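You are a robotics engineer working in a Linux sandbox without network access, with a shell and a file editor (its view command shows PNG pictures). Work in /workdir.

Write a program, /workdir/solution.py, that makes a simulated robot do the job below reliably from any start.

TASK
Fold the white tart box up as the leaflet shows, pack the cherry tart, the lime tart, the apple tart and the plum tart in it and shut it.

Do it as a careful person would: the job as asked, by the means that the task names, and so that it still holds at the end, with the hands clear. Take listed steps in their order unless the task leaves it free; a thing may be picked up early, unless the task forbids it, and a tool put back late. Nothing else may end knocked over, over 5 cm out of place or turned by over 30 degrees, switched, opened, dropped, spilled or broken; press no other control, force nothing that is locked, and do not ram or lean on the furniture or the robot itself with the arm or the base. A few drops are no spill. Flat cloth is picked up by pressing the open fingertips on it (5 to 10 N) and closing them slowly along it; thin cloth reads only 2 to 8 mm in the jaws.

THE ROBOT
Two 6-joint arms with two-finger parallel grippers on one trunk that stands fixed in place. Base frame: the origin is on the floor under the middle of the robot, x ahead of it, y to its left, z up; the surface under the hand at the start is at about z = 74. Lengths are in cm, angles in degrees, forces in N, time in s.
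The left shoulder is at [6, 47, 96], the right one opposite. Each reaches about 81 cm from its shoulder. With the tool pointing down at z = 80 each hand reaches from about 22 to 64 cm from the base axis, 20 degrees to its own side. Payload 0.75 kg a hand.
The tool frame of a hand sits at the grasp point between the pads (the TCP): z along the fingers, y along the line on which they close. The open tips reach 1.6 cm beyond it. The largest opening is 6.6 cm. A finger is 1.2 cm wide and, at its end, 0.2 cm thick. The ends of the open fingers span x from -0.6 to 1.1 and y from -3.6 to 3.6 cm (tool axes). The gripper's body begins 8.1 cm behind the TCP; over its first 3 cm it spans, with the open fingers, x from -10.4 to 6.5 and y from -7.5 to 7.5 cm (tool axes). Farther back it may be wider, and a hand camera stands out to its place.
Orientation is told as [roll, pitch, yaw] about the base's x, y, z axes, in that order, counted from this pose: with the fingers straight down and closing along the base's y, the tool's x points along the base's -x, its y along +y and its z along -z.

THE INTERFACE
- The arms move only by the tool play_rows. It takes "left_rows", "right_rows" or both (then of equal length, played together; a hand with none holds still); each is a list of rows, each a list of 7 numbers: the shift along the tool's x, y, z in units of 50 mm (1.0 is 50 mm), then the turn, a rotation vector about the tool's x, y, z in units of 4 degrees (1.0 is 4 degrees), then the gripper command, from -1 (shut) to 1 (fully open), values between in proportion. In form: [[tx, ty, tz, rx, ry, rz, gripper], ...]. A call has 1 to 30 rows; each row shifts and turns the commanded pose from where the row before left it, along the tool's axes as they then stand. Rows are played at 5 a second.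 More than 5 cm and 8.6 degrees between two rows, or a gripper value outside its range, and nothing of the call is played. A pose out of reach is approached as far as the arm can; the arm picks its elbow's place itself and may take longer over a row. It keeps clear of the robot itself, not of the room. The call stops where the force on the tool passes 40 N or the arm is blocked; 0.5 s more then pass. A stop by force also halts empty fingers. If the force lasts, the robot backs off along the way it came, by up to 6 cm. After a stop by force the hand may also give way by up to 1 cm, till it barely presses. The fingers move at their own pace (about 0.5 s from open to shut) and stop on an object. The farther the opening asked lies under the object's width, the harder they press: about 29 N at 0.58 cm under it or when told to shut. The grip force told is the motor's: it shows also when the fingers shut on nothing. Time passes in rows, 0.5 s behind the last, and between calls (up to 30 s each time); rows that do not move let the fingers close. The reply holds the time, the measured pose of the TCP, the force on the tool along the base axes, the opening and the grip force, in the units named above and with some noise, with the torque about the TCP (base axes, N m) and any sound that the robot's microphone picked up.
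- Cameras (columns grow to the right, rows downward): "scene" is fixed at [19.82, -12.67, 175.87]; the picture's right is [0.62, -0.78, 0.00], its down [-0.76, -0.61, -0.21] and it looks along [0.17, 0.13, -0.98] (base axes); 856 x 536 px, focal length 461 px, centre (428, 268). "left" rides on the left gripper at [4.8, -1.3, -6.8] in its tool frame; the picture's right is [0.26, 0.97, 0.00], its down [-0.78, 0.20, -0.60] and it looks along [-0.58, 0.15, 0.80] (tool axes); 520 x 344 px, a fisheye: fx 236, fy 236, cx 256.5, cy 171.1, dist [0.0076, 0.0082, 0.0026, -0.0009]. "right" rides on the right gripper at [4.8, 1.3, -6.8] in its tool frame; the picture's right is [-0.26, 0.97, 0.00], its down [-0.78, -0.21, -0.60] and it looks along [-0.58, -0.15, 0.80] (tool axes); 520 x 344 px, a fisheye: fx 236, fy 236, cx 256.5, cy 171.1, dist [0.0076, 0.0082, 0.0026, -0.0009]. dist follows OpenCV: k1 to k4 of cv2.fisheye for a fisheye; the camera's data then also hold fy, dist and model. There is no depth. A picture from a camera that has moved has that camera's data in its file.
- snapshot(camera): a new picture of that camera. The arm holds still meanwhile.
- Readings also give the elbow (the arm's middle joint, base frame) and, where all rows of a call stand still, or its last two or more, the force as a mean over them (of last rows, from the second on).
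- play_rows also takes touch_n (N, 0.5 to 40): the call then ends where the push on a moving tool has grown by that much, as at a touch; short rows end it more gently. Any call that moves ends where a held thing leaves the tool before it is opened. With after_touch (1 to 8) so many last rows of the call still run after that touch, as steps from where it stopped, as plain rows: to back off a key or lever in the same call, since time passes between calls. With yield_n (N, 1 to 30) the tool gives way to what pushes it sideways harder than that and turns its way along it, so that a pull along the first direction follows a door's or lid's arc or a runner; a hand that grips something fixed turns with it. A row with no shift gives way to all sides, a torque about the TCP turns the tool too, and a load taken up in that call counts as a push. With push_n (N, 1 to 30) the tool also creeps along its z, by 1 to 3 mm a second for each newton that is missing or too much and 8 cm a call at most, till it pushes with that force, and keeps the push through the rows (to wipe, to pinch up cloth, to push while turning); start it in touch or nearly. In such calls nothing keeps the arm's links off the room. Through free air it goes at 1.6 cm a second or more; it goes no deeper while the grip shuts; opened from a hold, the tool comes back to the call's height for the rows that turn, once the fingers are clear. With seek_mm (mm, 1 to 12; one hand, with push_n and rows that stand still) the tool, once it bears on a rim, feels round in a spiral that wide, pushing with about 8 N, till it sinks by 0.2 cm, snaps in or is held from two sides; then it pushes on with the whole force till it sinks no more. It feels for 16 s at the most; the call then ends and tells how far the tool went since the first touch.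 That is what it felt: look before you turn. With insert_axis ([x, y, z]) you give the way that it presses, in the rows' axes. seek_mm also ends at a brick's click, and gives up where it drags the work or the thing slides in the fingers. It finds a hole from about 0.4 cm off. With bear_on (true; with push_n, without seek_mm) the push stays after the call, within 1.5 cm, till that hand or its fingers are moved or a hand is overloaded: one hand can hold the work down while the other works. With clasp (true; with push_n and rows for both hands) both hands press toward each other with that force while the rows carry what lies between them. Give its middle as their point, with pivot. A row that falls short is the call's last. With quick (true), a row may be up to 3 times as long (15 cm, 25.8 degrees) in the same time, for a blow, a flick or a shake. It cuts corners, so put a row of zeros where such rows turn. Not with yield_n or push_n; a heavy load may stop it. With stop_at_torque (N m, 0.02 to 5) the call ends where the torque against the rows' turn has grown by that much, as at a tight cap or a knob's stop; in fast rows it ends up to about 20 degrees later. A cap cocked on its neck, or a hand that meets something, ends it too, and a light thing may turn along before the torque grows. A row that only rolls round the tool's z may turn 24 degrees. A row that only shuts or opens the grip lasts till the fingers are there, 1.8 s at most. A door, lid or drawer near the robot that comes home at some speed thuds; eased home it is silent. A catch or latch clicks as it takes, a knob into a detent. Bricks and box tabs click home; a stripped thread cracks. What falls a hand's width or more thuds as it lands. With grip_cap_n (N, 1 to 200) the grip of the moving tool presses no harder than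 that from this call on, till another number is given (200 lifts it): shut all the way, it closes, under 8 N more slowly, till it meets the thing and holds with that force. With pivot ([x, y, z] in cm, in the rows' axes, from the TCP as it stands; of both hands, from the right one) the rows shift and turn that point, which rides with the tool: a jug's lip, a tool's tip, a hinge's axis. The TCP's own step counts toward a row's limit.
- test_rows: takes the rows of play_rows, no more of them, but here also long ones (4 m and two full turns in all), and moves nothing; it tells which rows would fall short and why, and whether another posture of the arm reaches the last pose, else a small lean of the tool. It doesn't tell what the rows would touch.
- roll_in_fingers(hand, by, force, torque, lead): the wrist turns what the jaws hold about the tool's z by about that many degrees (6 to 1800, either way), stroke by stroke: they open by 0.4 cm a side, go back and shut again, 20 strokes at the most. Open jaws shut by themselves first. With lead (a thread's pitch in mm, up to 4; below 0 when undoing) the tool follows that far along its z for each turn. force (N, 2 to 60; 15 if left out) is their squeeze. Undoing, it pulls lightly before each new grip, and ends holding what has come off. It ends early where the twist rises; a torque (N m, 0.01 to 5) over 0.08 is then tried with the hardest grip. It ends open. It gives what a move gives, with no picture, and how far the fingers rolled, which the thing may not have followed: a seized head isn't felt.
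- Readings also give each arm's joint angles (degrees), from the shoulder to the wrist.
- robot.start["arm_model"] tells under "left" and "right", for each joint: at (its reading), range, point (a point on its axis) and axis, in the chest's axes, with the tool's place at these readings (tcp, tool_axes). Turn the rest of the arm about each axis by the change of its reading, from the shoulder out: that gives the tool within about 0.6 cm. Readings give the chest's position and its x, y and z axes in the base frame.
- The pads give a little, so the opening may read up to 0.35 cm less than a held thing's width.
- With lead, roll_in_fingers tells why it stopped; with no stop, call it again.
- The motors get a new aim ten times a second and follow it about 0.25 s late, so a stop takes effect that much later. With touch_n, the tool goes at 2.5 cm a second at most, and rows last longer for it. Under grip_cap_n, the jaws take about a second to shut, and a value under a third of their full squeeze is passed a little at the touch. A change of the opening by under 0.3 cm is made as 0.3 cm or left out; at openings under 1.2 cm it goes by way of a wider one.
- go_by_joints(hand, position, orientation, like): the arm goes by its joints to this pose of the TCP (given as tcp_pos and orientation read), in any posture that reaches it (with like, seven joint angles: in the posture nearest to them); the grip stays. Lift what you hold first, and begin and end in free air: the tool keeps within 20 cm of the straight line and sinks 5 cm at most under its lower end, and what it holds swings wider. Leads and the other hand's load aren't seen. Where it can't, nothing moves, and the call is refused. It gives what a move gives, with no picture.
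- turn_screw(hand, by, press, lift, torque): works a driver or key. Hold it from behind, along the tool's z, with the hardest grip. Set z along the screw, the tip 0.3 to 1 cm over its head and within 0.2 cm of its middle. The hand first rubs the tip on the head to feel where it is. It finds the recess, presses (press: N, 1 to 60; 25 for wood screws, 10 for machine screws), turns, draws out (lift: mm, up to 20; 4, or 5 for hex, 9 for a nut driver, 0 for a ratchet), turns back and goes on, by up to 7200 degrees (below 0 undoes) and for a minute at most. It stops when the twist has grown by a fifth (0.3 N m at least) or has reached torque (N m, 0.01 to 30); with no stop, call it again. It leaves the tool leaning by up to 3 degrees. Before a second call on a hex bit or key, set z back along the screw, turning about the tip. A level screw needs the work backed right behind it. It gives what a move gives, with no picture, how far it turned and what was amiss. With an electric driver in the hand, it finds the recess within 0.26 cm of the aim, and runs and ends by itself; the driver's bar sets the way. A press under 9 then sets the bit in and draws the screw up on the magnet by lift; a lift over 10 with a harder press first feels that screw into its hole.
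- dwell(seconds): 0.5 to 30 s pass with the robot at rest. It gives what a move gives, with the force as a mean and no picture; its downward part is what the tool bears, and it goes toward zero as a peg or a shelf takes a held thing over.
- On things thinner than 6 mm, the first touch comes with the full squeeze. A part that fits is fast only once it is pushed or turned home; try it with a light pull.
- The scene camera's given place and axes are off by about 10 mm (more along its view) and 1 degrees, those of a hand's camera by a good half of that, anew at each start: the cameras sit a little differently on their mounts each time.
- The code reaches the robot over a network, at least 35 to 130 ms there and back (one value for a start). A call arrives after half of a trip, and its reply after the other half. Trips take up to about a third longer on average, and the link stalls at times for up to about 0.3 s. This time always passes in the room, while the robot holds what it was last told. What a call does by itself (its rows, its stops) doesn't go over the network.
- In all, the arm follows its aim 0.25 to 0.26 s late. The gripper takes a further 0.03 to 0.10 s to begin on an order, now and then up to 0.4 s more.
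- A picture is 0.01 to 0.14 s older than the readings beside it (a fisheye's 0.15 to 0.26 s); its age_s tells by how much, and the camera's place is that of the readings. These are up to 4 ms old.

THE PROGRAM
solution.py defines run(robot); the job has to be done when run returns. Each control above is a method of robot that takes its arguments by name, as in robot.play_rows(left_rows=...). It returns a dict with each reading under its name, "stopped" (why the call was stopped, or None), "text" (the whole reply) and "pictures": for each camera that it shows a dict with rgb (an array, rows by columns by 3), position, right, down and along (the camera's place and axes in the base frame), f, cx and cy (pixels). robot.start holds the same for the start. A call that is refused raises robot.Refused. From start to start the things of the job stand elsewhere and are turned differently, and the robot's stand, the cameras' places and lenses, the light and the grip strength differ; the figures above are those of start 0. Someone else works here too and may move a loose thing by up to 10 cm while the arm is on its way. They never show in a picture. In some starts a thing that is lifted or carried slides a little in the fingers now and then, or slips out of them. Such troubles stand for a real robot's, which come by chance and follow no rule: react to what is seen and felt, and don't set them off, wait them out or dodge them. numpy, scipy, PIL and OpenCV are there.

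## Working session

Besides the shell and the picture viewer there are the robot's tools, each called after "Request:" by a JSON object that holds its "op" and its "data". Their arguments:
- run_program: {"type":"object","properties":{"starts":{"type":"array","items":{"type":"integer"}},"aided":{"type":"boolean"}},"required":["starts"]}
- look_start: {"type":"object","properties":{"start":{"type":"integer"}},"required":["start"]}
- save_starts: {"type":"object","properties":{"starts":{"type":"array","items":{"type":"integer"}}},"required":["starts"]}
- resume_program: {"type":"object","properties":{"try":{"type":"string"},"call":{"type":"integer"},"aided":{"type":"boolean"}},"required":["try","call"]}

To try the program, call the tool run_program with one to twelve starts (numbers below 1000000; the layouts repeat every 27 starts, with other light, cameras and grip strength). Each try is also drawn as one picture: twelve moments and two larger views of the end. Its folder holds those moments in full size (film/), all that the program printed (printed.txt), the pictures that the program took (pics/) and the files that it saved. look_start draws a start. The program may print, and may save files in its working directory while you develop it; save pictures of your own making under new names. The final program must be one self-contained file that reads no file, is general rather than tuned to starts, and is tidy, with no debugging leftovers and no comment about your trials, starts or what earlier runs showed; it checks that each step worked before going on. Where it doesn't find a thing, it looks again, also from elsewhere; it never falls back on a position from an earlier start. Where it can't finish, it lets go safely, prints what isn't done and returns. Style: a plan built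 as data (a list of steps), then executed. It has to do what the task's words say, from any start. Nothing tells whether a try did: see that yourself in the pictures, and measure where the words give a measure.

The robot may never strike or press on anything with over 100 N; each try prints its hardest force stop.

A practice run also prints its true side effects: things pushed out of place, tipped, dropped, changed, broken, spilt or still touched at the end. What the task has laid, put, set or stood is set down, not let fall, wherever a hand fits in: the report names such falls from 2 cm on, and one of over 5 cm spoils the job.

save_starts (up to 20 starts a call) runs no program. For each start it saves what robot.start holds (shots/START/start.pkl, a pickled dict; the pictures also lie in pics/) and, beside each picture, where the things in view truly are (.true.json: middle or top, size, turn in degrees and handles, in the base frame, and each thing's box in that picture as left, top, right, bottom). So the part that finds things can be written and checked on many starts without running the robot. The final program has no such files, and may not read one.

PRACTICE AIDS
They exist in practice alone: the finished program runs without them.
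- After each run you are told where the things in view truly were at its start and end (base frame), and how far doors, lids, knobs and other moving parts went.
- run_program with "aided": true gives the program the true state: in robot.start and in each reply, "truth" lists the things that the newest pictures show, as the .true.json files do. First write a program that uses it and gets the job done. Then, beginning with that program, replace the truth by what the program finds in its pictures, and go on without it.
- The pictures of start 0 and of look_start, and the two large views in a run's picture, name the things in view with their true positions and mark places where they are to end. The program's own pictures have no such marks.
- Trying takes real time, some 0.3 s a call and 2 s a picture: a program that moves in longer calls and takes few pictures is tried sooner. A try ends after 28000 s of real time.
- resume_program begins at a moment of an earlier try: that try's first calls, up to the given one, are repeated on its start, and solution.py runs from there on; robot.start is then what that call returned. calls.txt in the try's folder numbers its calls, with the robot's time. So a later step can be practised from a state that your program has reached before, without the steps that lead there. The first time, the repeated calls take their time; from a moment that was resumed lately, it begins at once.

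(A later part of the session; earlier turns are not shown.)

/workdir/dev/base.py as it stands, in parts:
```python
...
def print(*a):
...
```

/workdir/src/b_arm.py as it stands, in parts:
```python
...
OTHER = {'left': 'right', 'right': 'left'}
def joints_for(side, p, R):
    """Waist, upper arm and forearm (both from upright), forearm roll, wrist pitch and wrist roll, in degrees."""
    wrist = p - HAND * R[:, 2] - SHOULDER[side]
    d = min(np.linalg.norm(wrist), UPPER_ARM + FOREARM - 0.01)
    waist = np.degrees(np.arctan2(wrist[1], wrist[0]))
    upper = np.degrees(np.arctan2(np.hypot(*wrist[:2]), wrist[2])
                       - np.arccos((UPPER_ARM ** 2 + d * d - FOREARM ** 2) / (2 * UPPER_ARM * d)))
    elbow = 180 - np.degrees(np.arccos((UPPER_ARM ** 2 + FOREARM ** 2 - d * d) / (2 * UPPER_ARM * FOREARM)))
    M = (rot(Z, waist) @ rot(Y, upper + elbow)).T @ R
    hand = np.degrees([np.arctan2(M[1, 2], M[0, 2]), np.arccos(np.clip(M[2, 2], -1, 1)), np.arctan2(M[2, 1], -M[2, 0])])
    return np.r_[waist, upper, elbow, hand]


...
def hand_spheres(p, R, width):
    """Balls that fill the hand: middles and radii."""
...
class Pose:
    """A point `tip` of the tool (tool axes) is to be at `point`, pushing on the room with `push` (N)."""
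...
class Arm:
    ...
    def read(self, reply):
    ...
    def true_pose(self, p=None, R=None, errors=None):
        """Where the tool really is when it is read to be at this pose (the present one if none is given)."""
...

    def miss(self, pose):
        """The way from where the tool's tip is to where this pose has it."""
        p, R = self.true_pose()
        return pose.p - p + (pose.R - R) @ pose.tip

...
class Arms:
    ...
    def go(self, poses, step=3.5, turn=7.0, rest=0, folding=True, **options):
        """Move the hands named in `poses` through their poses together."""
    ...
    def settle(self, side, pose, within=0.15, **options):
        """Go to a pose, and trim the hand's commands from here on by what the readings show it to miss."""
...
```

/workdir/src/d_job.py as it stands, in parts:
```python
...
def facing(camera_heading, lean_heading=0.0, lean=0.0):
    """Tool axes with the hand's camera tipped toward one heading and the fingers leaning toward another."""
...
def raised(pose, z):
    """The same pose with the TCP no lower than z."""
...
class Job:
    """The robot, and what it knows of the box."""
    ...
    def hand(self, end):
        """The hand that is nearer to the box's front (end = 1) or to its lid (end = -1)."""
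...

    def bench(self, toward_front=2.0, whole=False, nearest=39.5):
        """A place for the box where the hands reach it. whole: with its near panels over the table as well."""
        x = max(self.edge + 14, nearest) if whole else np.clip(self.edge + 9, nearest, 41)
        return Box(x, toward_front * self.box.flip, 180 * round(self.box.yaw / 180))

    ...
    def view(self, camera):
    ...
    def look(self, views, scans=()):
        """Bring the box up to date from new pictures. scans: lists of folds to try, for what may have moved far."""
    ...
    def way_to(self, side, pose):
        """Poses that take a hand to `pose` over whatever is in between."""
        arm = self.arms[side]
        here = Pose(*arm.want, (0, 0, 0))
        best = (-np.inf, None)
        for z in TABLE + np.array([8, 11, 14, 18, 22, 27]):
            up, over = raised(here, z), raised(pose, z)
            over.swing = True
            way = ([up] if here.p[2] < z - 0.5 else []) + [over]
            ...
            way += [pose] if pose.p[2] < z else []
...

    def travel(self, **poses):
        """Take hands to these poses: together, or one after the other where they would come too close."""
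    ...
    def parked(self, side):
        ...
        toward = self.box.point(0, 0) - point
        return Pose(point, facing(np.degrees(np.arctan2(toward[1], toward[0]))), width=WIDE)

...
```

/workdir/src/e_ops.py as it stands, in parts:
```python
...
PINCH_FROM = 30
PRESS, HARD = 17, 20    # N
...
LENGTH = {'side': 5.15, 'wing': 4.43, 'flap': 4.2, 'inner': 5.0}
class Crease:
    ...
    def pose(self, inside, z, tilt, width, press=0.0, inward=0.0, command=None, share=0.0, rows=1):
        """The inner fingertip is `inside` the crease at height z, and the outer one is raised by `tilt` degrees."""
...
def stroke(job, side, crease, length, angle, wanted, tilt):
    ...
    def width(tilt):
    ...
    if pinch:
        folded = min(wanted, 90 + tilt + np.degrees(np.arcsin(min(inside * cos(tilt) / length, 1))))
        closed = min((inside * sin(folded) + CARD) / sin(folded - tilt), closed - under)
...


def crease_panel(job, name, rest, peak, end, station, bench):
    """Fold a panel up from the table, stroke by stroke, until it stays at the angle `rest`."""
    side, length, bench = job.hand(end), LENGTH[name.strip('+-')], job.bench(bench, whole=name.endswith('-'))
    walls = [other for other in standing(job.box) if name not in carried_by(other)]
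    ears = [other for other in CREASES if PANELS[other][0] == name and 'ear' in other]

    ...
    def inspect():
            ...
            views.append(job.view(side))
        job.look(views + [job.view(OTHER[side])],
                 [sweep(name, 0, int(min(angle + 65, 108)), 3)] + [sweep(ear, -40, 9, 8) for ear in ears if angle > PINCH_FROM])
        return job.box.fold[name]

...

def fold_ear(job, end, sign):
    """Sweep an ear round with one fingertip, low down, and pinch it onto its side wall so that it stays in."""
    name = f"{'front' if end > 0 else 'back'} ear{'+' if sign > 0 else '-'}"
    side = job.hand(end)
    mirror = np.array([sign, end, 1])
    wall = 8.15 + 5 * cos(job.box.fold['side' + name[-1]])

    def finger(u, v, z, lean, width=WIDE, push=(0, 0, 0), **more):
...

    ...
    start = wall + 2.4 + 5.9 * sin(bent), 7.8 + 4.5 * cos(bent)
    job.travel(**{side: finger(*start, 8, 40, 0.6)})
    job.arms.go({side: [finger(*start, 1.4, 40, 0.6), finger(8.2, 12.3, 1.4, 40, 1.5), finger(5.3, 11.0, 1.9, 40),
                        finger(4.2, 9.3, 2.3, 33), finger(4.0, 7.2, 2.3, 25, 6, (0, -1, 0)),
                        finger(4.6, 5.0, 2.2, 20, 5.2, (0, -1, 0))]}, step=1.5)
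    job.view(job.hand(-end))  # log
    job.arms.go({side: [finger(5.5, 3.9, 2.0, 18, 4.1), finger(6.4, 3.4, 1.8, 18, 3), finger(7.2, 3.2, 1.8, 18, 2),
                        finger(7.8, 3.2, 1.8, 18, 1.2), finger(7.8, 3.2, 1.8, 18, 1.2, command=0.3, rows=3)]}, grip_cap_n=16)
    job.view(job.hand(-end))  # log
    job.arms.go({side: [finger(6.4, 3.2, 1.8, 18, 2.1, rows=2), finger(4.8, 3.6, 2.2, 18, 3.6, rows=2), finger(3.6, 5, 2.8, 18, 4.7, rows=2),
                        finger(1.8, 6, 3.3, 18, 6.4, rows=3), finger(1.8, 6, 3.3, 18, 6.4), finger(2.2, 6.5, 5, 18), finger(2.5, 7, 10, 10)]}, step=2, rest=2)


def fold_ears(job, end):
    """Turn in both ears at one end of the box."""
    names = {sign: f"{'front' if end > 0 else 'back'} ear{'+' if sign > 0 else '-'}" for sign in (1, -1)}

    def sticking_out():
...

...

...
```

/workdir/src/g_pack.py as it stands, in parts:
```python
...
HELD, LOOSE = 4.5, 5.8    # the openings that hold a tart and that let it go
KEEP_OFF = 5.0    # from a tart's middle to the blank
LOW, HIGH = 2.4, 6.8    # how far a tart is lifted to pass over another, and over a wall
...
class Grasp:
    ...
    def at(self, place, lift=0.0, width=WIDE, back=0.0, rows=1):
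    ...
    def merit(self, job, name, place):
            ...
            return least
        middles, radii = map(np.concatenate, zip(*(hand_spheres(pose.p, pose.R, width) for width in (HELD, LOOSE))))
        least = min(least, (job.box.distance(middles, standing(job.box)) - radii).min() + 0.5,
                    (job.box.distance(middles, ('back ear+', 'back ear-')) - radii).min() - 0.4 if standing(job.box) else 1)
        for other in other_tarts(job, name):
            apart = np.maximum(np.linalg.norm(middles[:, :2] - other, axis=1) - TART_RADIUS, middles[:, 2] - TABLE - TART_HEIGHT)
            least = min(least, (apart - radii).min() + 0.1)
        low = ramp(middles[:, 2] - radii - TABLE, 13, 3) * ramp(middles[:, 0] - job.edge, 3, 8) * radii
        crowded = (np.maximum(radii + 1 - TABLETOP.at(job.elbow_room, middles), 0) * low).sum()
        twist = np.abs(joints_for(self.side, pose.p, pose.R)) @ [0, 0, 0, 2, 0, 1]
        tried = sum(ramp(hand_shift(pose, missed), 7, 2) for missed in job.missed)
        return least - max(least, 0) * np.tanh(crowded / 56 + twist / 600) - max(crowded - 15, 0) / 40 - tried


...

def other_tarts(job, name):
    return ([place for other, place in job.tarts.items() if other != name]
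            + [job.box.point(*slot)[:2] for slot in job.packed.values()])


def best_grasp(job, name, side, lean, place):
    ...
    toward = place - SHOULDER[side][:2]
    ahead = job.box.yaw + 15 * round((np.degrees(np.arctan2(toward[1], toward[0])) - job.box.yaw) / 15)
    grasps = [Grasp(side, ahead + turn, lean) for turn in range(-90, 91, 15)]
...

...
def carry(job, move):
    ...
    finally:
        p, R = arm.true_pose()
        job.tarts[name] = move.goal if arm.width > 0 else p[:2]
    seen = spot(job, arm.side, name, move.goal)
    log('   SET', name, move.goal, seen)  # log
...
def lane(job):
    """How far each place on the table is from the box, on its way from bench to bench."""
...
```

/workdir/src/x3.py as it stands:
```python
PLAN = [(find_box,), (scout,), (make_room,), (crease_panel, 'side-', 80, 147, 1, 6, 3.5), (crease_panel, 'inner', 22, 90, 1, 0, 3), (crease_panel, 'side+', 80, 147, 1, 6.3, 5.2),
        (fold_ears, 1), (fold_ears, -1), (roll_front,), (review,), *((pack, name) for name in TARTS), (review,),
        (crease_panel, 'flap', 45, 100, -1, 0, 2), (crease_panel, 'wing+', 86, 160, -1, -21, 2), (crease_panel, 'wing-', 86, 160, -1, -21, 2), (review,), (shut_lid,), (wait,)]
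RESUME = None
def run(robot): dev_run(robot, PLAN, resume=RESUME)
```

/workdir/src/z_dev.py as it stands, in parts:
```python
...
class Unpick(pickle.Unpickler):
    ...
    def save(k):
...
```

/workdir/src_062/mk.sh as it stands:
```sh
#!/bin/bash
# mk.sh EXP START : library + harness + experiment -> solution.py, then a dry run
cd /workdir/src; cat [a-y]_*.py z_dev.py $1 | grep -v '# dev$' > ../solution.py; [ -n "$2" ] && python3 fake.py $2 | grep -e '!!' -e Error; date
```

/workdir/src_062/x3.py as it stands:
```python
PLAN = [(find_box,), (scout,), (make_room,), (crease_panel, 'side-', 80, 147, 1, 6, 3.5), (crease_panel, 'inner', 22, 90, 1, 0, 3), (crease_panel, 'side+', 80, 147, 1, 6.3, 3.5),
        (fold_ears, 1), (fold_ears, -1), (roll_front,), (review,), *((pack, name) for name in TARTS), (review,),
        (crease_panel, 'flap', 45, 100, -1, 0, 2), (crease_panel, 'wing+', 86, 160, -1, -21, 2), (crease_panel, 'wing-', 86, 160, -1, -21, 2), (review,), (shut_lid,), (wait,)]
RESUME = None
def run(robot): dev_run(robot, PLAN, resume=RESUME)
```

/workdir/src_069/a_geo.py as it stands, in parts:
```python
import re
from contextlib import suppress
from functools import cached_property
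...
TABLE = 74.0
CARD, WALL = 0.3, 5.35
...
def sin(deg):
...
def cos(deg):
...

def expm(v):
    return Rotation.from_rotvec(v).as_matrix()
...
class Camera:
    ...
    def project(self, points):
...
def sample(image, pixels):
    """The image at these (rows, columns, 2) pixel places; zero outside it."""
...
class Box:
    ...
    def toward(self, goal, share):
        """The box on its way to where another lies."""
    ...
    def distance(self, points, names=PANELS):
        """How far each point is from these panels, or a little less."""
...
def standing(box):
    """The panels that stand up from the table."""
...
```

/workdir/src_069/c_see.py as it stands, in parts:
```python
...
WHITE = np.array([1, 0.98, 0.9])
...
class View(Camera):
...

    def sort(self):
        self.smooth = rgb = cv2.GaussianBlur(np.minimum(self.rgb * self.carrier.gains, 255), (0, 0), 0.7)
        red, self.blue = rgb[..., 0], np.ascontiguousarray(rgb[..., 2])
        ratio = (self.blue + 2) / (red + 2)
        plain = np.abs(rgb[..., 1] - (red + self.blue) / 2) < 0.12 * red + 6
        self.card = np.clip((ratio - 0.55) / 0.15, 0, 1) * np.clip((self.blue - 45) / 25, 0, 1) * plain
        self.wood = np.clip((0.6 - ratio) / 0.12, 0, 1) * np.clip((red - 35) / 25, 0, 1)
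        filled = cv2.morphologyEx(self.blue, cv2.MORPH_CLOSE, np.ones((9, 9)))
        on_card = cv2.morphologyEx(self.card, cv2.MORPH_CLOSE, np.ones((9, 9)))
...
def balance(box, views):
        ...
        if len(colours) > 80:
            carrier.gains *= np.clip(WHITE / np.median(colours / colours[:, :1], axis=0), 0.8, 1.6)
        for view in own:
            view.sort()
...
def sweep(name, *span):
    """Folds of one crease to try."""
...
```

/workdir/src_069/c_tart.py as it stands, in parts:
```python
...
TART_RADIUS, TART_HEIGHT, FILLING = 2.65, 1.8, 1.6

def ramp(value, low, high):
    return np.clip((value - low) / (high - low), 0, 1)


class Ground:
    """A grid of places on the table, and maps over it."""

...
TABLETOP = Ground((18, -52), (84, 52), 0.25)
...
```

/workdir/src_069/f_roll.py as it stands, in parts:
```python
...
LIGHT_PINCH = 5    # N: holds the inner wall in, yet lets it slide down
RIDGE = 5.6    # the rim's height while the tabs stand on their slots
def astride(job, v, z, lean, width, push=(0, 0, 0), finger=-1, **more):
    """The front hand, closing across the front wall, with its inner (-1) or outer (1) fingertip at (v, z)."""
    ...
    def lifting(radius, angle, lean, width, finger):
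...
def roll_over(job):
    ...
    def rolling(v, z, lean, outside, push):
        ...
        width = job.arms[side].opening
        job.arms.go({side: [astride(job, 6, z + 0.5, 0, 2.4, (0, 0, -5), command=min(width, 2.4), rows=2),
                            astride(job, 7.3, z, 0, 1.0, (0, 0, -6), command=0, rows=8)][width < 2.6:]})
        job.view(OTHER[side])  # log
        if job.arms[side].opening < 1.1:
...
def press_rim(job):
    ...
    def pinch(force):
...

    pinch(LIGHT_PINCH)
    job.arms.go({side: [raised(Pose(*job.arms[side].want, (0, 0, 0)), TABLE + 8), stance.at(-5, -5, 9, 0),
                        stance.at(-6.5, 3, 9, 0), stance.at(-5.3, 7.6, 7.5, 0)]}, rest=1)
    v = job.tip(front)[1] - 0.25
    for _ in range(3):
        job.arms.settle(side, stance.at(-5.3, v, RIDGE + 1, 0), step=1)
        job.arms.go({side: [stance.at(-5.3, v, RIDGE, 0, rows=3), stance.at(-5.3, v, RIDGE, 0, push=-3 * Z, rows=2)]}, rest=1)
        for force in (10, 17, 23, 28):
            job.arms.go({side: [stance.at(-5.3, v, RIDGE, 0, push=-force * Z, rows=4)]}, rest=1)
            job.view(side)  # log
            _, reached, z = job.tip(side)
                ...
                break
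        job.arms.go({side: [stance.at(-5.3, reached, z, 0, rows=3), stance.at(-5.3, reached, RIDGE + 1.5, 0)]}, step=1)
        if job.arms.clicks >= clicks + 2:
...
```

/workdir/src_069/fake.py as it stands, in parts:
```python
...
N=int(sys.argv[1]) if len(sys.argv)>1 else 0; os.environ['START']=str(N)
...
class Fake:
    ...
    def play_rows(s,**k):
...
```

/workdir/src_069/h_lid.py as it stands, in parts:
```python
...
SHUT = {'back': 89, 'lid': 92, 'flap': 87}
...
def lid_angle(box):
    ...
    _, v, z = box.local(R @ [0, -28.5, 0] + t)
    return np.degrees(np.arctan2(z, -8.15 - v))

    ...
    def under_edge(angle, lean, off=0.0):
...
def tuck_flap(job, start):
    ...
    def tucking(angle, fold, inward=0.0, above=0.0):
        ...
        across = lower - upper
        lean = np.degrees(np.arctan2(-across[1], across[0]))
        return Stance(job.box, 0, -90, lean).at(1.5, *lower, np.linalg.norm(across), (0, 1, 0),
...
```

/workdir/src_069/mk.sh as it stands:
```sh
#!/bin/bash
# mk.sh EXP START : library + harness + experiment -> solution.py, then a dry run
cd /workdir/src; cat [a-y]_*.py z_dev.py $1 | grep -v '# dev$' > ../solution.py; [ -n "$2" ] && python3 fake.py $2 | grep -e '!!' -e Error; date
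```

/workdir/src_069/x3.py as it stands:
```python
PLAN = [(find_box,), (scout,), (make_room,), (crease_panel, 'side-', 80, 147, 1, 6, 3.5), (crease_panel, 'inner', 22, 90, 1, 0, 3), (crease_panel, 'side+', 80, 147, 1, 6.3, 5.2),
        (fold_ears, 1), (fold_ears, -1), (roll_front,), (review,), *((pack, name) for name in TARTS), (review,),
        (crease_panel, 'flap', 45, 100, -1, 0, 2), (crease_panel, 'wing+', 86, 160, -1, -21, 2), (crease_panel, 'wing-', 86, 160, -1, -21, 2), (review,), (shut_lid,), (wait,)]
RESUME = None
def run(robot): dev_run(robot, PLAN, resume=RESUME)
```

```bash
cd /workdir; python3 - <<'E'
from PIL import Image
im=Image.open('start0/pics/000_scene.png'); print(im.size)
E
ls runs/069_start3/pics | head -12; ls /tmp/*.png | head -30
```

```text
(856, 536)
000_left.json
000_left.png
000_right.json
000_right.png
000_scene.json
000_scene.png
004_left.json
004_left.png
005_right.json
005_right.png
008_left.json
008_left.png
/tmp/a.png
/tmp/b.png
/tmp/b0.png
/tmp/b1.png
/tmp/m.png
/tmp/m1.png
```

```bash
cd /workdir; python3 - <<'E'
from PIL import Image
im=Image.open('runs/069_start3/pics/000_scene.png').convert('RGB')
im.crop((300,0,700,330)).rotate(-52,Image.BICUBIC,expand=False).resize((1200,990),Image.LANCZOS).save('/tmp/m.png')
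E
```

```text
(no output)
```

View /tmp/m.png

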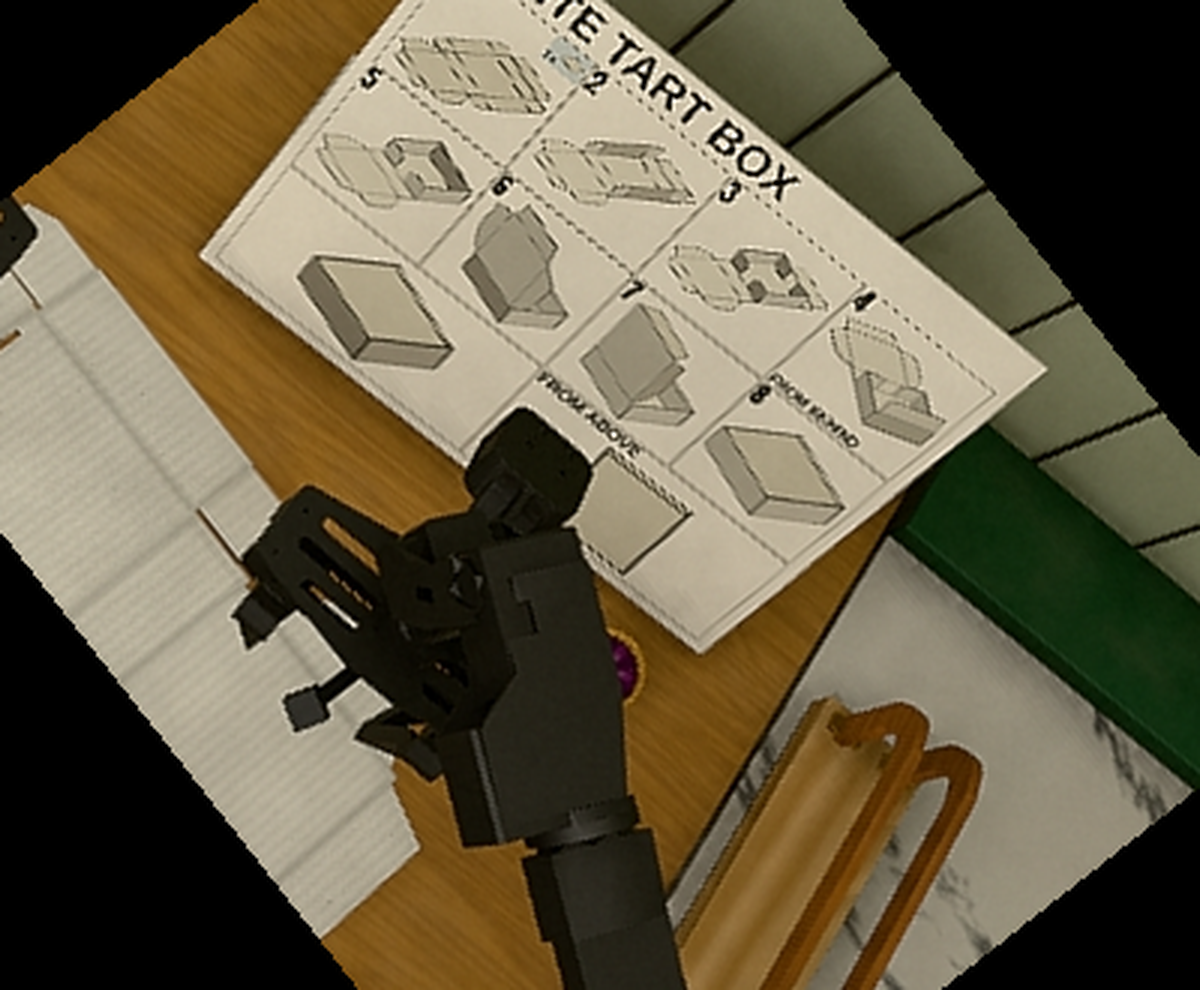

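View /workdir/runs/069_start3/film.png

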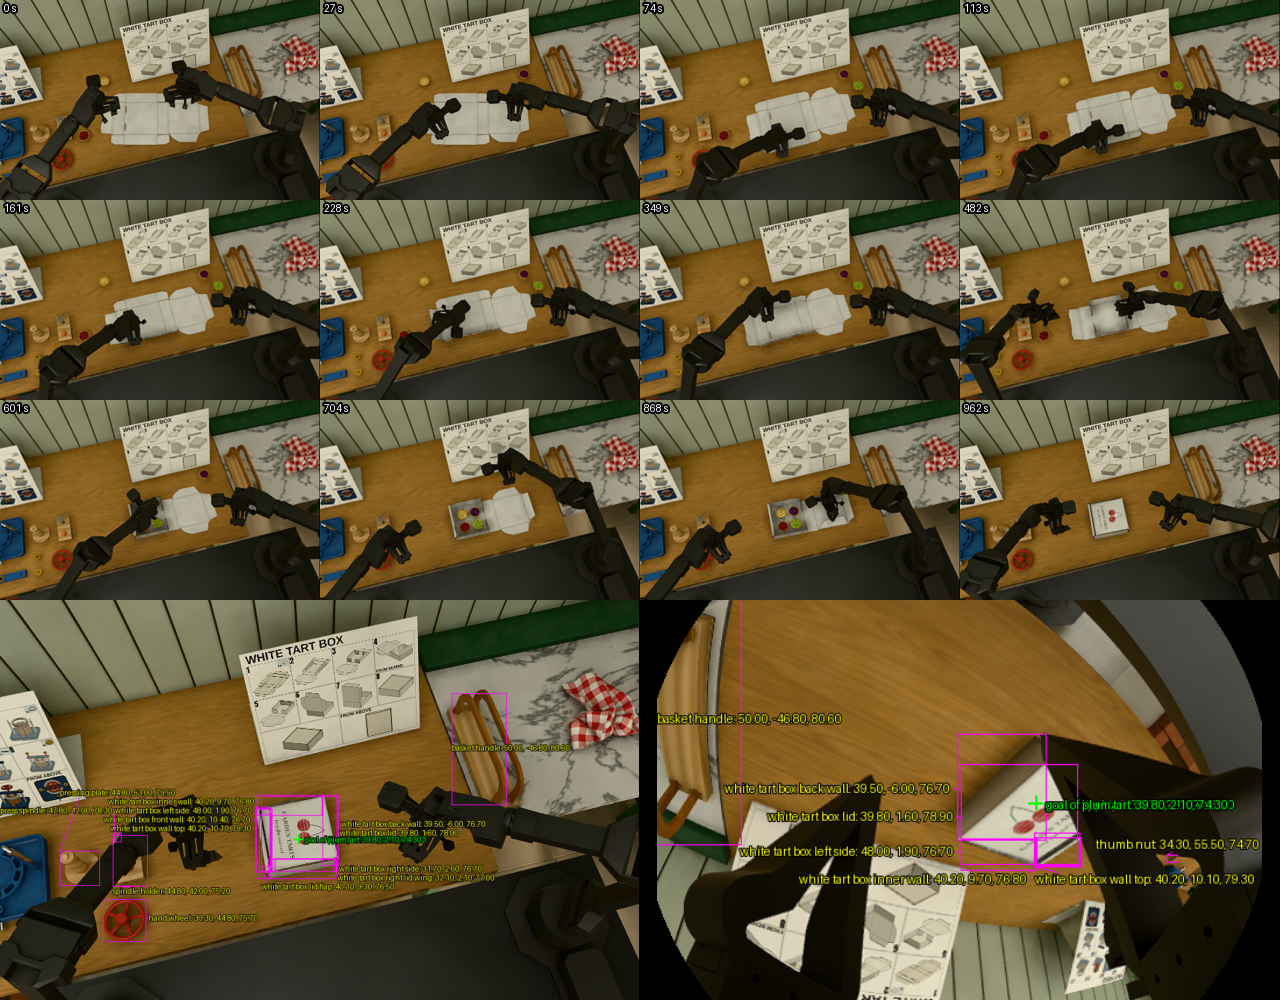

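```bash
cd /workdir/src; grep -h CAL ../runs/069_*/log.txt | cut -c1-40; cat fake.py st.py rs.sh; cat [a-y]_*.py | grep -v '# dev$\|# log$' | awk 'length>120{print length": "$0}'; ls ../shots | tr '\n' ' '; which pyflakes pycodestyle flake8 pylint
```

```text
   CAL [39.44 -1.9  25.91] 0.78 [ 0.6  0
   CAL [47.18 -0.79 14.02] 0.89 [ 0.2 -0
   CAL [ 39.04   5.06 -14.49] 0.72 [-1. 
   CAL [ 49.85  -4.06 185.17] 0.89 [-0.9
   CAL [44.88  2.75 16.57] 0.84 [ 0.2  0
   CAL [50.13  2.19 10.35] 0.84 [-1.6  0
   CAL [45.85  5.67 -9.95] 0.82 [ 0.4 -0
   CAL [47.51 -0.4  15.22] 0.83 [-0.3 -0
   CAL [42.11 -7.53 32.09] 0.79 [ 0.2 -0
   CAL [ 41.81   5.9  -13.78] 0.88 [-1.2
   CAL [49.74  1.91 -9.25] 0.91 [-0.4 -0
   CAL [ 42.73   8.9  -27.58] 0.78 [-0.2
import sys, os, pickle, json, numpy as np
N=int(sys.argv[1]) if len(sys.argv)>1 else 0; os.environ['START']=str(N)
sys.path.insert(0,'/workdir')
import runpy, types
S=types.SimpleNamespace(**runpy.run_path('/workdir/solution.py'))
from scipy.spatial.transform import Rotation as Rot
from util import *
class Fake:
    Refused=RuntimeError
    def __init__(s):
        s.start=shot(N%27); s.start['truth']=list(shot_truth(N%27).values()); s.cur=dict(s.start); s.cur['text']='clock'; s.rows=0
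    def play_rows(s,**k):
        for h in('left','right'):
            p,R=np.array(s.cur[h+'_tcp_pos']),Rot.from_euler('xyz',s.cur[h+'_orientation'],degrees=True).as_matrix()@S.TOOL_DOWN
            for r in k.get(h+'_rows',[]):
                assert np.linalg.norm(r[:3])<=1.0 and np.linalg.norm(r[3:6])*4<=8.6
                p=p+R@np.array(r[:3])*5; R=R@Rot.from_rotvec(np.radians(np.array(r[3:6])*4)).as_matrix(); s.cur[h+'_width']=round((r[6]+1)*3.3,2)
            s.cap=k.get('grip_cap_n',getattr(s,'cap',200))
            if s.cap==S.GENTLE: s.cur[h+'_width']=max(s.cur[h+'_width'],5.2)
            s.cur[h+'_tcp_pos'],s.cur[h+'_orientation']=p,Rot.from_matrix(R@S.TOOL_DOWN).as_euler('xyz',degrees=True)
        s.cur['clock']+=.6+.2*max(len(k.get(h+'_rows',[])) for h in('left','right'))
        return dict(s.cur)
    def go_by_joints(s,hand,position,orientation,like):
        s.cur[hand+'_tcp_pos'],s.cur[hand+'_orientation']=position,orientation; s.cur['clock']+=2; return dict(s.cur)
    def dwell(s,seconds): return dict(s.cur)
    def snapshot(s,camera): return dict(s.cur)
FOLD={}
def look(job,cameras,scans=()):
    for folds in scans:
        if 'rim' in folds[0]: job.box=job.box.but(next(FOLD.setdefault('roll',iter([folds[0],dict(front=52,rim=31,inner=71)]+[folds[-1]]*9)))); continue
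        if 'lid' in folds[0]: job.box=job.box.but(next(FOLD.setdefault('lid',iter([folds[0],dict(back=25),dict(back=55,lid=25)]+[folds[-1]]*9)))); continue
        for n in folds[0]:
            if 'ear' in n and len(scans)==3 and 'side' in str(scans[0][0]): continue
            job.box=job.box.but({n:next(FOLD.setdefault(n,iter([0]+([28] if n=='inner' else [28,52] if n=='flap' else [28,53] if 'ear' not in n else [])+[90 if n not in('inner','flap') else 52]*50)))})
    return 1
if not os.environ.get('REAL_LOOK'): S.Job.look=look
_travel=S.Job.travel
G=S.scout.__globals__; G['locate_tart']=lambda view,name,near,least=0: np.array(near); G['locate_on_card']=lambda view,near: np.array(near)
_scout=G['scout']; _like=S.Ground.likeness
S.Ground.likeness=lambda g,looks,name: np.float32(g.off(np.array(shot_truth(N%27)[name+' tart']['centre']))<.5)
S.Job.view=lambda job,c: S.View(shot(N%27)['pictures'][c],S.Stand())
_fit=G['fit']
def fit(box,*a,**k): return S.Box(*true_flat(shot_truth(N%27))),1
S.Job.edge=property(lambda j: min(true_flat(shot_truth(N%27))[0]-17,32), lambda j,v: None); G['fit']=fit; G['search']=lambda box,*a: box
F=Fake(); S.run(F); print('!! sim time',F.cur['clock'])
# st.py RUNPREFIX : one line per step
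import sys,re,glob
for d in sorted(glob.glob(f'/workdir/runs/{sys.argv[1]}*')):
    print('==',d.split('/')[-1]); T={}; name=None; out=''; box=''
    for l in open(d+'/log.txt'):
        if l.startswith('STEP'):
            if out: print(out[:330])
            w=l.split(); name=w[7].strip("[',") if len(w)>7 else None; out=f"{w[1]}@{w[4]} {' '.join(w[6:8]).strip(',')}:".replace("['",'').replace("'",'').replace('crease_panel ','').replace('[]','')
        elif 'TRUTH' in l:
            t=l.split('TRUTH')[1]; i=t.index('{'); T=T|{name:0}|eval(t[i:]) if name and eval(t[i:]) else T; b=eval(t[:i]); box=b or box
        elif 'SEE' in l:
            d=eval(l[l.index('{'):l.index('}')+1]); sh=float(l.split()[-1])
            if name in T or name in d: out+=f" {T.get(name,0):.0f}"+(f"(see {d.get(name,0):.0f})" if abs(d.get(name,0)-T.get(name,0))>4 else '')
            else: out+=' .'
            if sh<.55: out+=f'[share {sh}]'
        elif 'stroke' in l: w=l.split(); out+=f" <{w[2]},{w[3]}>"
        elif 'RETRY' in l or 'FAILED' in l or 'left the tool' in l: out+=' !'+l.strip()[:60] if 'left the tool' not in l else ' ~'
        elif 'heard' in l: out+=' *'+re.search(r'heard[^\'"]*',l)[0][6:46]
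        elif 'ASIDE' in l: out+=' '+' '.join(l.split()[1:])
        elif 'SET' in l: out+=' set'
    print(out[:330])
#!/bin/bash
# rs.sh FOLDER STEP [EXP] : build a solution that resumes there
cd /workdir/src; sed "s/^RESUME = None/RESUME = ('$1', $2)/" ${3:-x3.py} > /tmp/x.py; ./mk.sh /tmp/x.py; grep "^STEP $2 " ../runs/$1/log.txt
125:         self.cut = cv2.GaussianBlur(np.clip(((filled - self.blue) / (filled + 10) - 0.1) / 0.3, 0, 1) * on_card, (0, 0), 1.5)
123:         return (sample(self.cut, [pixels])[0] * seen) @ np.linalg.norm(self.project(points + 0.5 * along) - pixels, axis=1)
123:         """How much each place at height z looks like each tart's filling, like bare 'table' or 'card', or has 'colour'."""
122:                  'table': ramp(np.abs(green), 0.16, 0.08) * ramp(np.abs(blue), 0.35, 0.2) * ramp(np.abs(light), 0.5, 0.3),
123:     while not pinch and tilt > 5 and tilt + np.degrees(np.arcsin(min((height + inside * sin(tilt)) / length, 1))) > wanted:
132:     job.arms.go({side: [crease.pose(inside, CARD, level, inside + span, PRESS, command=inside + span - under, share=0.12, rows=5)]},
131:     job.arms.go({side: [at(t, width(t), PRESS, width(t) - under, 3 if flat else 1) for t in tilt * np.array([0.12, 0.3, 0.6, 1])]})
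128:                  [sweep(name, 0, int(min(angle + 65, 108)), 3)] + [sweep(ear, -40, 9, 8) for ear in ears if angle > PINCH_FROM])
125:                         finger(7.8, 3.2, 1.8, 18, 1.2), finger(7.8, 3.2, 1.8, 18, 1.2, command=0.3, rows=3)]}, grip_cap_n=16)
141:     job.arms.go({side: [finger(6.4, 3.2, 1.8, 18, 2.1, rows=2), finger(4.8, 3.6, 2.2, 18, 3.6, rows=2), finger(3.6, 5, 2.8, 18, 4.7, rows=2),
158:                         finger(1.8, 6, 3.3, 18, 6.4, rows=3), finger(1.8, 6, 3.3, 18, 6.4), finger(2.2, 6.5, 5, 18), finger(2.5, 7, 10, 10)]}, step=2, rest=2)
124:     job.arms.go({side: [rolling(4.4, 3.6, 10, 8.75, (0, 1, -4)), rolling(5.2, 2.5, 3, 8.55, (0, 1, -5))]}, step=0.6, rest=1)
126:         job.arms.go({side: [stance.at(-5.3, v, RIDGE, 0, rows=3), stance.at(-5.3, v, RIDGE, 0, push=-3 * Z, rows=2)]}, rest=1)
124:                     (job.box.distance(middles, ('back ear+', 'back ear-')) - radii).min() - 0.4 if standing(job.box) else 1)
129:             apart = np.maximum(np.linalg.norm(middles[:, :2] - other, axis=1) - TART_RADIUS, middles[:, 2] - TABLE - TART_HEIGHT)
130:             job.arms.go({arm.side: [raised(Pose(*arm.want, (0, 0, 0), 0), TABLE + HIGH + 2), move.ending.at(move.goal, HIGH, 0)]},
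122:     room = np.min([job.elbow_room - 4, (job.elbow_room - 4) / 3, lane(job) - KEEP_OFF, (61 - reach) / 2, (reach - 30) / 2,
130:     return open_ones + [{'back': 85, 'lid': lid, 'flap': flap} for lid, flap in ((77, 92), (84, 92), (84, 40), (90, 10))] + [SHUT]
129:         way = [under_edge(start, 32, 3), under_edge(start, 45, 0.9), under_edge(start + 3, 47), under_edge((start + 49) / 2, 48),
131:             return np.array([-8.15 + s * sin(angle) - out * cos(angle) - inward, 5.25 + s * cos(angle) + out * sin(angle) + above])
0 1 10 11 12 13 14 15 16 17 18 19 2 20 21 22 23 24 25 26 3 4 5 6 7 8 9 which: no pyflakes in (/usr/local/sbin:/usr/local/bin:/usr/sbin:/usr/bin:/sbin:/bin)
which: no pycodestyle in (/usr/local/sbin:/usr/local/bin:/usr/sbin:/usr/bin:/sbin:/bin)
which: no flake8 in (/usr/local/sbin:/usr/local/bin:/usr/sbin:/usr/bin:/sbin:/bin)
which: no pylint in (/usr/local/sbin:/usr/local/bin:/usr/sbin:/usr/bin:/sbin:/bin)
```

```bash
cd /workdir/src; python3 - <<'E'
s=open('fake.py').read()
s=s.replace("    def play_rows(s,**k):\n","    def play_rows(s,**k):\n        ROWS.append({a:np.round(b,4).tolist() for a,b in k.items()})\n")
s=s.replace("class Fake:","ROWS=[]\nclass Fake:")
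s+="import hashlib; json.dump(ROWS,open(f'/tmp/rows{N}.json','w')); print('!! rows',len(ROWS),hashlib.md5(json.dumps(ROWS).replace('-0.0','0.0').encode()).hexdigest())\n"
open('fake.py','w').write(s)
E
./mk.sh x3.py 0 | tail -4; cp /tmp/rows0.json /tmp/base0.json; python3 fake.py 15 | tail -2; cp /tmp/rows15.json /tmp/base15.json
```

```text
!! sim time 745.0000000000006
!! rows 381 de1f04c148dce0947a53f74c3ad72086
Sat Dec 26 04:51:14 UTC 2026
!! sim time 1119.2000000000019
!! rows 593 80ba132af21eddd2b9a905cd2417ea38
```

```bash
cd /workdir/src; python3 - <<'E'
def sub(f,a,b):
    s=open(f).read(); assert s.count(a)==1,(f,s.count(a),a); open(f,'w').write(s.replace(a,b))
sub('a_geo.py','import re\n','''"""Fold the tart box as its leaflet shows, pack the four tarts in it and shut it.

The box is a model of hinged panels that is fitted to the pictures; every move is laid out in that model's axes,
and every step looks at what it has done. Lengths are in cm, angles in degrees and forces in N.
"""
import re
''')
# ---- seeing
sub('c_see.py','''        self.cut = cv2.GaussianBlur(np.clip(((filled - self.blue) / (filled + 10) - 0.1) / 0.3, 0, 1) * on_card, (0, 0), 1.5)
''','''        self.cut = cv2.GaussianBlur(ramp((filled - self.blue) / (filled + 10), 0.1, 0.4) * on_card, (0, 0), 1.5)
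''')
sub('c_see.py','''        self.card = np.clip((ratio - 0.55) / 0.15, 0, 1) * np.clip((self.blue - 45) / 25, 0, 1) * plain
        self.wood = np.clip((0.6 - ratio) / 0.12, 0, 1) * np.clip((red - 35) / 25, 0, 1)
''','''        self.card = ramp(ratio, 0.55, 0.7) * ramp(self.blue, 45, 70) * plain
        self.wood = ramp(ratio, 0.6, 0.48) * ramp(red, 35, 60)
''')
sub('c_see.py','''    def sort(self):
''','''    def sort(self):
        """Rate each pixel as card, as wood and as a dark cut edge on card."""
''')
sub('c_see.py','''        return (sample(self.cut, [pixels])[0] * seen) @ np.linalg.norm(self.project(points + 0.5 * along) - pixels, axis=1)
''','''        lengths = np.linalg.norm(self.project(points + 0.5 * along) - pixels, axis=1)
        return (sample(self.cut, [pixels])[0] * seen) @ lengths
''')
sub('c_see.py','''            carrier.gains *= np.clip(WHITE / np.median(colours / colours[:, :1], axis=0), 0.8, 1.6)
''','''            carrier.gains[:] = np.clip(carrier.gains * WHITE / np.median(colours / colours[:, :1], axis=0), 0.8, 1.6)
''')
sub('c_tart.py','''def ramp(value, low, high):
    return np.clip((value - low) / (high - low), 0, 1)


''','')
sub('a_geo.py','''def expm(v):''','''def ramp(value, low, high):
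    """0 at `low`, 1 at `high`, and level beyond them."""
    return np.clip((value - low) / (high - low), 0, 1)


def expm(v):''')
sub('c_tart.py','''"""How much each place at height z looks like each tart's filling, like bare 'table' or 'card', or has 'colour'."""''',
 '''"""How much each place at height z looks like each tart's filling, bare 'table', 'card' or any 'colour'."""''')
sub('c_tart.py','''                 'table': ramp(np.abs(green), 0.16, 0.08) * ramp(np.abs(blue), 0.35, 0.2) * ramp(np.abs(light), 0.5, 0.3),
''','''                 'table': ramp(abs(green), 0.16, 0.08) * ramp(abs(blue), 0.35, 0.2) * ramp(abs(light), 0.5, 0.3),
''')
# ---- folding
sub('e_ops.py','''    while not pinch and tilt > 5 and tilt + np.degrees(np.arcsin(min((height + inside * sin(tilt)) / length, 1))) > wanted:
''','''    while not pinch and tilt > 5 and tilt + asin((height + inside * sin(tilt)) / length) > wanted:
''')
sub('e_ops.py','''90 + tilt + np.degrees(np.arcsin(min(inside * cos(tilt) / length, 1))))''','''90 + tilt + asin(inside * cos(tilt) / length))''')
sub('a_geo.py','''def ramp(value''','''def asin(value):
    return np.degrees(np.arcsin(np.clip(value, -1, 1)))


def atan2(y, x):
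    return np.degrees(np.arctan2(y, x))


def ramp(value''')
sub('e_ops.py','''    job.arms.go({side: [crease.pose(inside, CARD, level, inside + span, PRESS, command=inside + span - under, share=0.12, rows=5)]},
                rest=1, grip_cap_n=9 if pinch else 12)
''','''    biting = crease.pose(inside, CARD, level, inside + span, PRESS, command=inside + span - under, share=0.12, rows=5)
    job.arms.go({side: [biting]}, rest=1, grip_cap_n=9 if pinch else 12)
''')
sub('e_ops.py','''    job.arms.go({side: [at(t, width(t), PRESS, width(t) - under, 3 if flat else 1) for t in tilt * np.array([0.12, 0.3, 0.6, 1])]})
''','''    tilts = tilt * np.array([0.12, 0.3, 0.6, 1])
    job.arms.go({side: [at(t, width(t), PRESS, width(t) - under, 3 if flat else 1) for t in tilts]})
''')
sub('e_ops.py','''        job.look(views + [job.view(OTHER[side])],
                 [sweep(name, 0, int(min(angle + 65, 108)), 3)] + [sweep(ear, -40, 9, 8) for ear in ears if angle > PINCH_FROM])
''','''        bent_ears = [sweep(ear, -40, 9, 8) for ear in ears if angle > PINCH_FROM]
        job.look(views + [job.view(OTHER[side])], [sweep(name, 0, int(min(angle + 65, 108)), 3)] + bent_ears)
''')
sub('e_ops.py','''    """Fold a panel up from the table, stroke by stroke, until it stays at the angle `rest`."""
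    side, length, bench = job.hand(end), LENGTH[name.strip('+-')], job.bench(bench, whole=name.endswith('-'))
''','''    """Fold a panel up from the table, stroke by stroke and as far as `peak`, until it stays at the angle `rest`.

    end: the end of the box whose hand does it; station: where along the crease; shift: see Job.bench.
    """
    side, length, bench = job.hand(end), LENGTH[name.strip('+-')], job.bench(shift, whole=name.endswith('-'))
''')
sub('e_ops.py','def crease_panel(job, name, rest, peak, end, station, bench):','def crease_panel(job, name, rest, peak, end, station, shift):')
sub('d_job.py','''    def bench(self, toward_front=2.0, whole=False, nearest=39.5):
        """A place for the box where the hands reach it. whole: with its near panels over the table as well."""
''','''    def bench(self, shift=2.0, whole=False, nearest=39.5):
        """A place for the box where the hands reach it.

        shift: how far from the robot's middle toward the front hand; whole: with the near panels over the table too.
        """
''')
sub('d_job.py','toward_front * self.box.flip','shift * self.box.flip')
sub('e_ops.py','''    job.arms.go({side: [finger(5.5, 3.9, 2.0, 18, 4.1), finger(6.4, 3.4, 1.8, 18, 3), finger(7.2, 3.2, 1.8, 18, 2),
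                        finger(7.8, 3.2, 1.8, 18, 1.2), finger(7.8, 3.2, 1.8, 18, 1.2, command=0.3, rows=3)]}, grip_cap_n=16)
    job.view(job.hand(-end))  # log
    job.arms.go({side: [finger(6.4, 3.2, 1.8, 18, 2.1, rows=2), finger(4.8, 3.6, 2.2, 18, 3.6, rows=2), finger(3.6, 5, 2.8, 18, 4.7, rows=2),
                        finger(1.8, 6, 3.3, 18, 6.4, rows=3), finger(1.8, 6, 3.3, 18, 6.4), finger(2.2, 6.5, 5, 18), finger(2.5, 7, 10, 10)]}, step=2, rest=2)
''','''    job.arms.go({side: pinching}, grip_cap_n=16)
    job.view(job.hand(-end))  # log
    job.arms.go({side: leaving}, step=2, rest=2)
''')
sub('e_ops.py','''    job.travel(**{side: finger(*start, 8, 40, 0.6)})
    job.arms.go({side: [finger(*start, 1.4, 40, 0.6), finger(8.2, 12.3, 1.4, 40, 1.5), finger(5.3, 11.0, 1.9, 40),
                        finger(4.2, 9.3, 2.3, 33), finger(4.0, 7.2, 2.3, 25, 6, (0, -1, 0)),
                        finger(4.6, 5.0, 2.2, 20, 5.2, (0, -1, 0))]}, step=1.5)
''','''    sweeping = [finger(*start, 1.4, 40, 0.6), finger(8.2, 12.3, 1.4, 40, 1.5), finger(5.3, 11.0, 1.9, 40),
                finger(4.2, 9.3, 2.3, 33), finger(4.0, 7.2, 2.3, 25, 6, -Y), finger(4.6, 5.0, 2.2, 20, 5.2, -Y)]
    pinching = [finger(5.5, 3.9, 2.0, 18, 4.1), finger(6.4, 3.4, 1.8, 18, 3), finger(7.2, 3.2, 1.8, 18, 2),
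                finger(7.8, 3.2, 1.8, 18, 1.2), finger(7.8, 3.2, 1.8, 18, 1.2, command=0.3, rows=3)]
    leaving = [finger(6.4, 3.2, 1.8, 18, 2.1, rows=2), finger(4.8, 3.6, 2.2, 18, 3.6, rows=2),
               finger(3.6, 5, 2.8, 18, 4.7, rows=2), finger(1.8, 6, 3.3, 18, 6.4, rows=3),
               finger(1.8, 6, 3.3, 18, 6.4), finger(2.2, 6.5, 5, 18), finger(2.5, 7, 10, 10)]
    job.travel(**{side: finger(*start, 8, 40, 0.6)})
    job.arms.go({side: sweeping}, step=1.5)
''')
sub('e_ops.py','''def fold_ear(job, end, sign):
    """Sweep an ear round with one fingertip, low down, and pinch it onto its side wall so that it stays in."""
    name = f"{'front' if end > 0 else 'back'} ear{'+' if sign > 0 else '-'}"
    side = job.hand(end)
    mirror = np.array([sign, end, 1])
''','''def ear_name(end, sign):
    return f"{'front' if end > 0 else 'back'} ear{'+' if sign > 0 else '-'}"


def fold_ear(job, end, sign):
    """Sweep an ear round with one fingertip, low down, and pinch it onto its side wall so that it stays in."""
    name, side, mirror = ear_name(end, sign), job.hand(end), np.array([sign, end, 1])
''')
sub('e_ops.py','''    names = {sign: f"{'front' if end > 0 else 'back'} ear{'+' if sign > 0 else '-'}" for sign in (1, -1)}
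''','''    names = {sign: ear_name(end, sign) for sign in (1, -1)}
''')
# ---- the front wall
sub('f_roll.py','''    job.arms.go({side: [rolling(4.4, 3.6, 10, 8.75, (0, 1, -4)), rolling(5.2, 2.5, 3, 8.55, (0, 1, -5))]}, step=0.6, rest=1)
''','''    job.arms.go({side: [rolling(4.4, 3.6, 10, 8.75, (0, 1, -4)), rolling(5.2, 2.5, 3, 8.55, (0, 1, -5))]},
                step=0.6, rest=1)
''')
sub('f_roll.py','''        job.arms.go({side: [astride(job, 6, z + 0.5, 0, 2.4, (0, 0, -5), command=min(width, 2.4), rows=2),
                            astride(job, 7.3, z, 0, 1.0, (0, 0, -6), command=0, rows=8)][width < 2.6:]})
''','''        way = [] if width < 2.6 else [astride(job, 6, z + 0.5, 0, 2.4, (0, 0, -5), rows=2)]
        job.arms.go({side: way + [astride(job, 7.3, z, 0, 1.0, (0, 0, -6), command=0, rows=8)]})
''')
sub('f_roll.py','''        job.arms.settle(side, stance.at(-5.3, v, RIDGE + 1, 0), step=1)
        job.arms.go({side: [stance.at(-5.3, v, RIDGE, 0, rows=3), stance.at(-5.3, v, RIDGE, 0, push=-3 * Z, rows=2)]}, rest=1)
        for force in (10, 17, 23, 28):
            job.arms.go({side: [stance.at(-5.3, v, RIDGE, 0, push=-force * Z, rows=4)]}, rest=1)
''','''        job.arms.settle(side, on_rim(v, RIDGE + 1), step=1)
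        job.arms.go({side: [on_rim(v, RIDGE, rows=3), on_rim(v, RIDGE, 3, rows=2)]}, rest=1)
        for force in (10, 17, 23, 28):
            job.arms.go({side: [on_rim(v, RIDGE, force, rows=4)]}, rest=1)
''')
sub('f_roll.py','''[stance.at(-5.3, reached, z, 0, rows=3), stance.at(-5.3, reached, RIDGE + 1.5, 0)]''','''[on_rim(reached, z, rows=3), on_rim(reached, RIDGE + 1.5)]''')
sub('f_roll.py','''stance.at(-5.3, 7.6, 7.5, 0)]''','''on_rim(7.6, 7.5)]''')
sub('f_roll.py','''    pinch(LIGHT_PINCH)
    job.arms.go({side: [raised(Pose(*job.arms[side].want, (0, 0, 0)), TABLE + 8)''','''    def on_rim(v, z, down=0.0, rows=1):
        return stance.at(-5.3, v, z, 0, push=-down * Z, rows=rows)

    pinch(LIGHT_PINCH)
    job.arms.go({side: [raised(job.arms[side].here(), TABLE + 8)''')
sub('b_arm.py','''    def miss(self, pose):''','''    def here(self, width=None):
        """The pose that the tool was last sent to."""
        return Pose(*self.want, (0, 0, 0), width)

    def miss(self, pose):''')
sub('d_job.py','''        here = Pose(*arm.want, (0, 0, 0))
        best = (-np.inf, None)
''','''        here, best = arm.here(), (-np.inf, None)
''')
# ---- the tarts
sub('g_pack.py','''        middles, radii = map(np.concatenate, zip(*(hand_spheres(pose.p, pose.R, width) for width in (HELD, LOOSE))))
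        least = min(least, (job.box.distance(middles, standing(job.box)) - radii).min() + 0.5,
                    (job.box.distance(middles, ('back ear+', 'back ear-')) - radii).min() - 0.4 if standing(job.box) else 1)
        for other in other_tarts(job, name):
            apart = np.maximum(np.linalg.norm(middles[:, :2] - other, axis=1) - TART_RADIUS, middles[:, 2] - TABLE - TART_HEIGHT)
            least = min(least, (apart - radii).min() + 0.1)
        low = ramp(middles[:, 2] - radii - TABLE, 13, 3) * ramp(middles[:, 0] - job.edge, 3, 8) * radii
''','''        middles, radii = map(np.concatenate, zip(*(hand_spheres(pose.p, pose.R, width) for width in (HELD, LOOSE))))
        heights, walls = middles[:, 2] - TABLE, standing(job.box)
        if walls:
            least = min(least, (job.box.distance(middles, walls) - radii).min() + 0.5,
                        (job.box.distance(middles, ('back ear+', 'back ear-')) - radii).min() - 0.4)
        for other in other_tarts(job, name):
            apart = np.maximum(np.linalg.norm(middles[:, :2] - other, axis=1) - TART_RADIUS, heights - TART_HEIGHT)
            least = min(least, (apart - radii).min() + 0.1)
        low = ramp(heights - radii, 13, 3) * ramp(middles[:, 0] - job.edge, 3, 8) * radii
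''')
sub('g_pack.py','''            job.arms.go({arm.side: [raised(Pose(*arm.want, (0, 0, 0), 0), TABLE + HIGH + 2), move.ending.at(move.goal, HIGH, 0)]},
''','''            job.arms.go({arm.side: [raised(arm.here(0), TABLE + HIGH + 2), move.ending.at(move.goal, HIGH, 0)]},
''')
sub('g_pack.py','''        p, R = arm.true_pose()
        job.tarts[name] = move.goal if arm.width > 0 else p[:2]
''','''        job.tarts[name] = move.goal if arm.width > 0 else arm.true_pose()[0][:2]
''')
sub('g_pack.py','''    room = np.min([job.elbow_room - 4, (job.elbow_room - 4) / 3, lane(job) - KEEP_OFF, (61 - reach) / 2, (reach - 30) / 2,
                   41 - np.abs(TABLETOP.places[..., 1])]
''','''    room = np.min([job.elbow_room - 4, (job.elbow_room - 4) / 3, lane(job) - KEEP_OFF,
                   (61 - reach) / 2, (reach - 30) / 2, 41 - np.abs(TABLETOP.places[..., 1])]
''')
sub('g_pack.py','''round((np.degrees(np.arctan2(toward[1], toward[0])) - job.box.yaw) / 15)''','''round((atan2(toward[1], toward[0]) - job.box.yaw) / 15)''')
sub('d_job.py','''facing(np.degrees(np.arctan2(toward[1], toward[0])))''','''facing(atan2(toward[1], toward[0]))''')
sub('b_arm.py','''np.degrees(np.arctan2(wrist[1], wrist[0]))''','''atan2(wrist[1], wrist[0])''')
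sub('g_pack.py','''def other_tarts(job, name):
''','''def other_tarts(job, name):
    """Where all tarts but this one stand, in the box or out of it."""
''')
# ---- the lid
sub('h_lid.py','''    return open_ones + [{'back': 85, 'lid': lid, 'flap': flap} for lid, flap in ((77, 92), (84, 92), (84, 40), (90, 10))] + [SHUT]
''','''    ajar = [{'back': 85, 'lid': lid, 'flap': flap} for lid, flap in ((77, 92), (84, 92), (84, 40), (90, 10))]
    return open_ones + ajar + [SHUT]
''')
sub('h_lid.py','''        way = [under_edge(start, 32, 3), under_edge(start, 45, 0.9), under_edge(start + 3, 47), under_edge((start + 49) / 2, 48),
               under_edge(46, 48), lifting(17, 52, 1.5, 48, 3)]
''','''        way = [under_edge(start, 32, 3), under_edge(start, 45, 0.9), under_edge(start + 3, 47),
               under_edge((start + 49) / 2, 48), under_edge(46, 48), lifting(17, 52, 1.5, 48, 3)]
''')
sub('h_lid.py','''            return np.array([-8.15 + s * sin(angle) - out * cos(angle) - inward, 5.25 + s * cos(angle) + out * sin(angle) + above])
''','''            return np.array([-8.15 + s * sin(angle) - out * cos(angle) - inward,
                             5.25 + s * cos(angle) + out * sin(angle) + above])

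''')
sub('h_lid.py','''np.degrees(np.arctan2(-across[1], across[0]))''','''atan2(-across[1], across[0])''')
sub('h_lid.py','''np.degrees(np.arctan2(z, -8.15 - v))''','''atan2(z, -8.15 - v)''')
E
./mk.sh x3.py 0 | tail -4; python3 fake.py 15 | tail -2;  cat [a-y]_*.py | grep -v '# dev$\|# log$' | awk 'length>120{print length": "$0}'
```

```text
!! sim time 745.0000000000006
!! rows 381 de1f04c148dce0947a53f74c3ad72086
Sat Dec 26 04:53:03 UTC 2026
!! sim time 1119.2000000000019
!! rows 593 80ba132af21eddd2b9a905cd2417ea38
```

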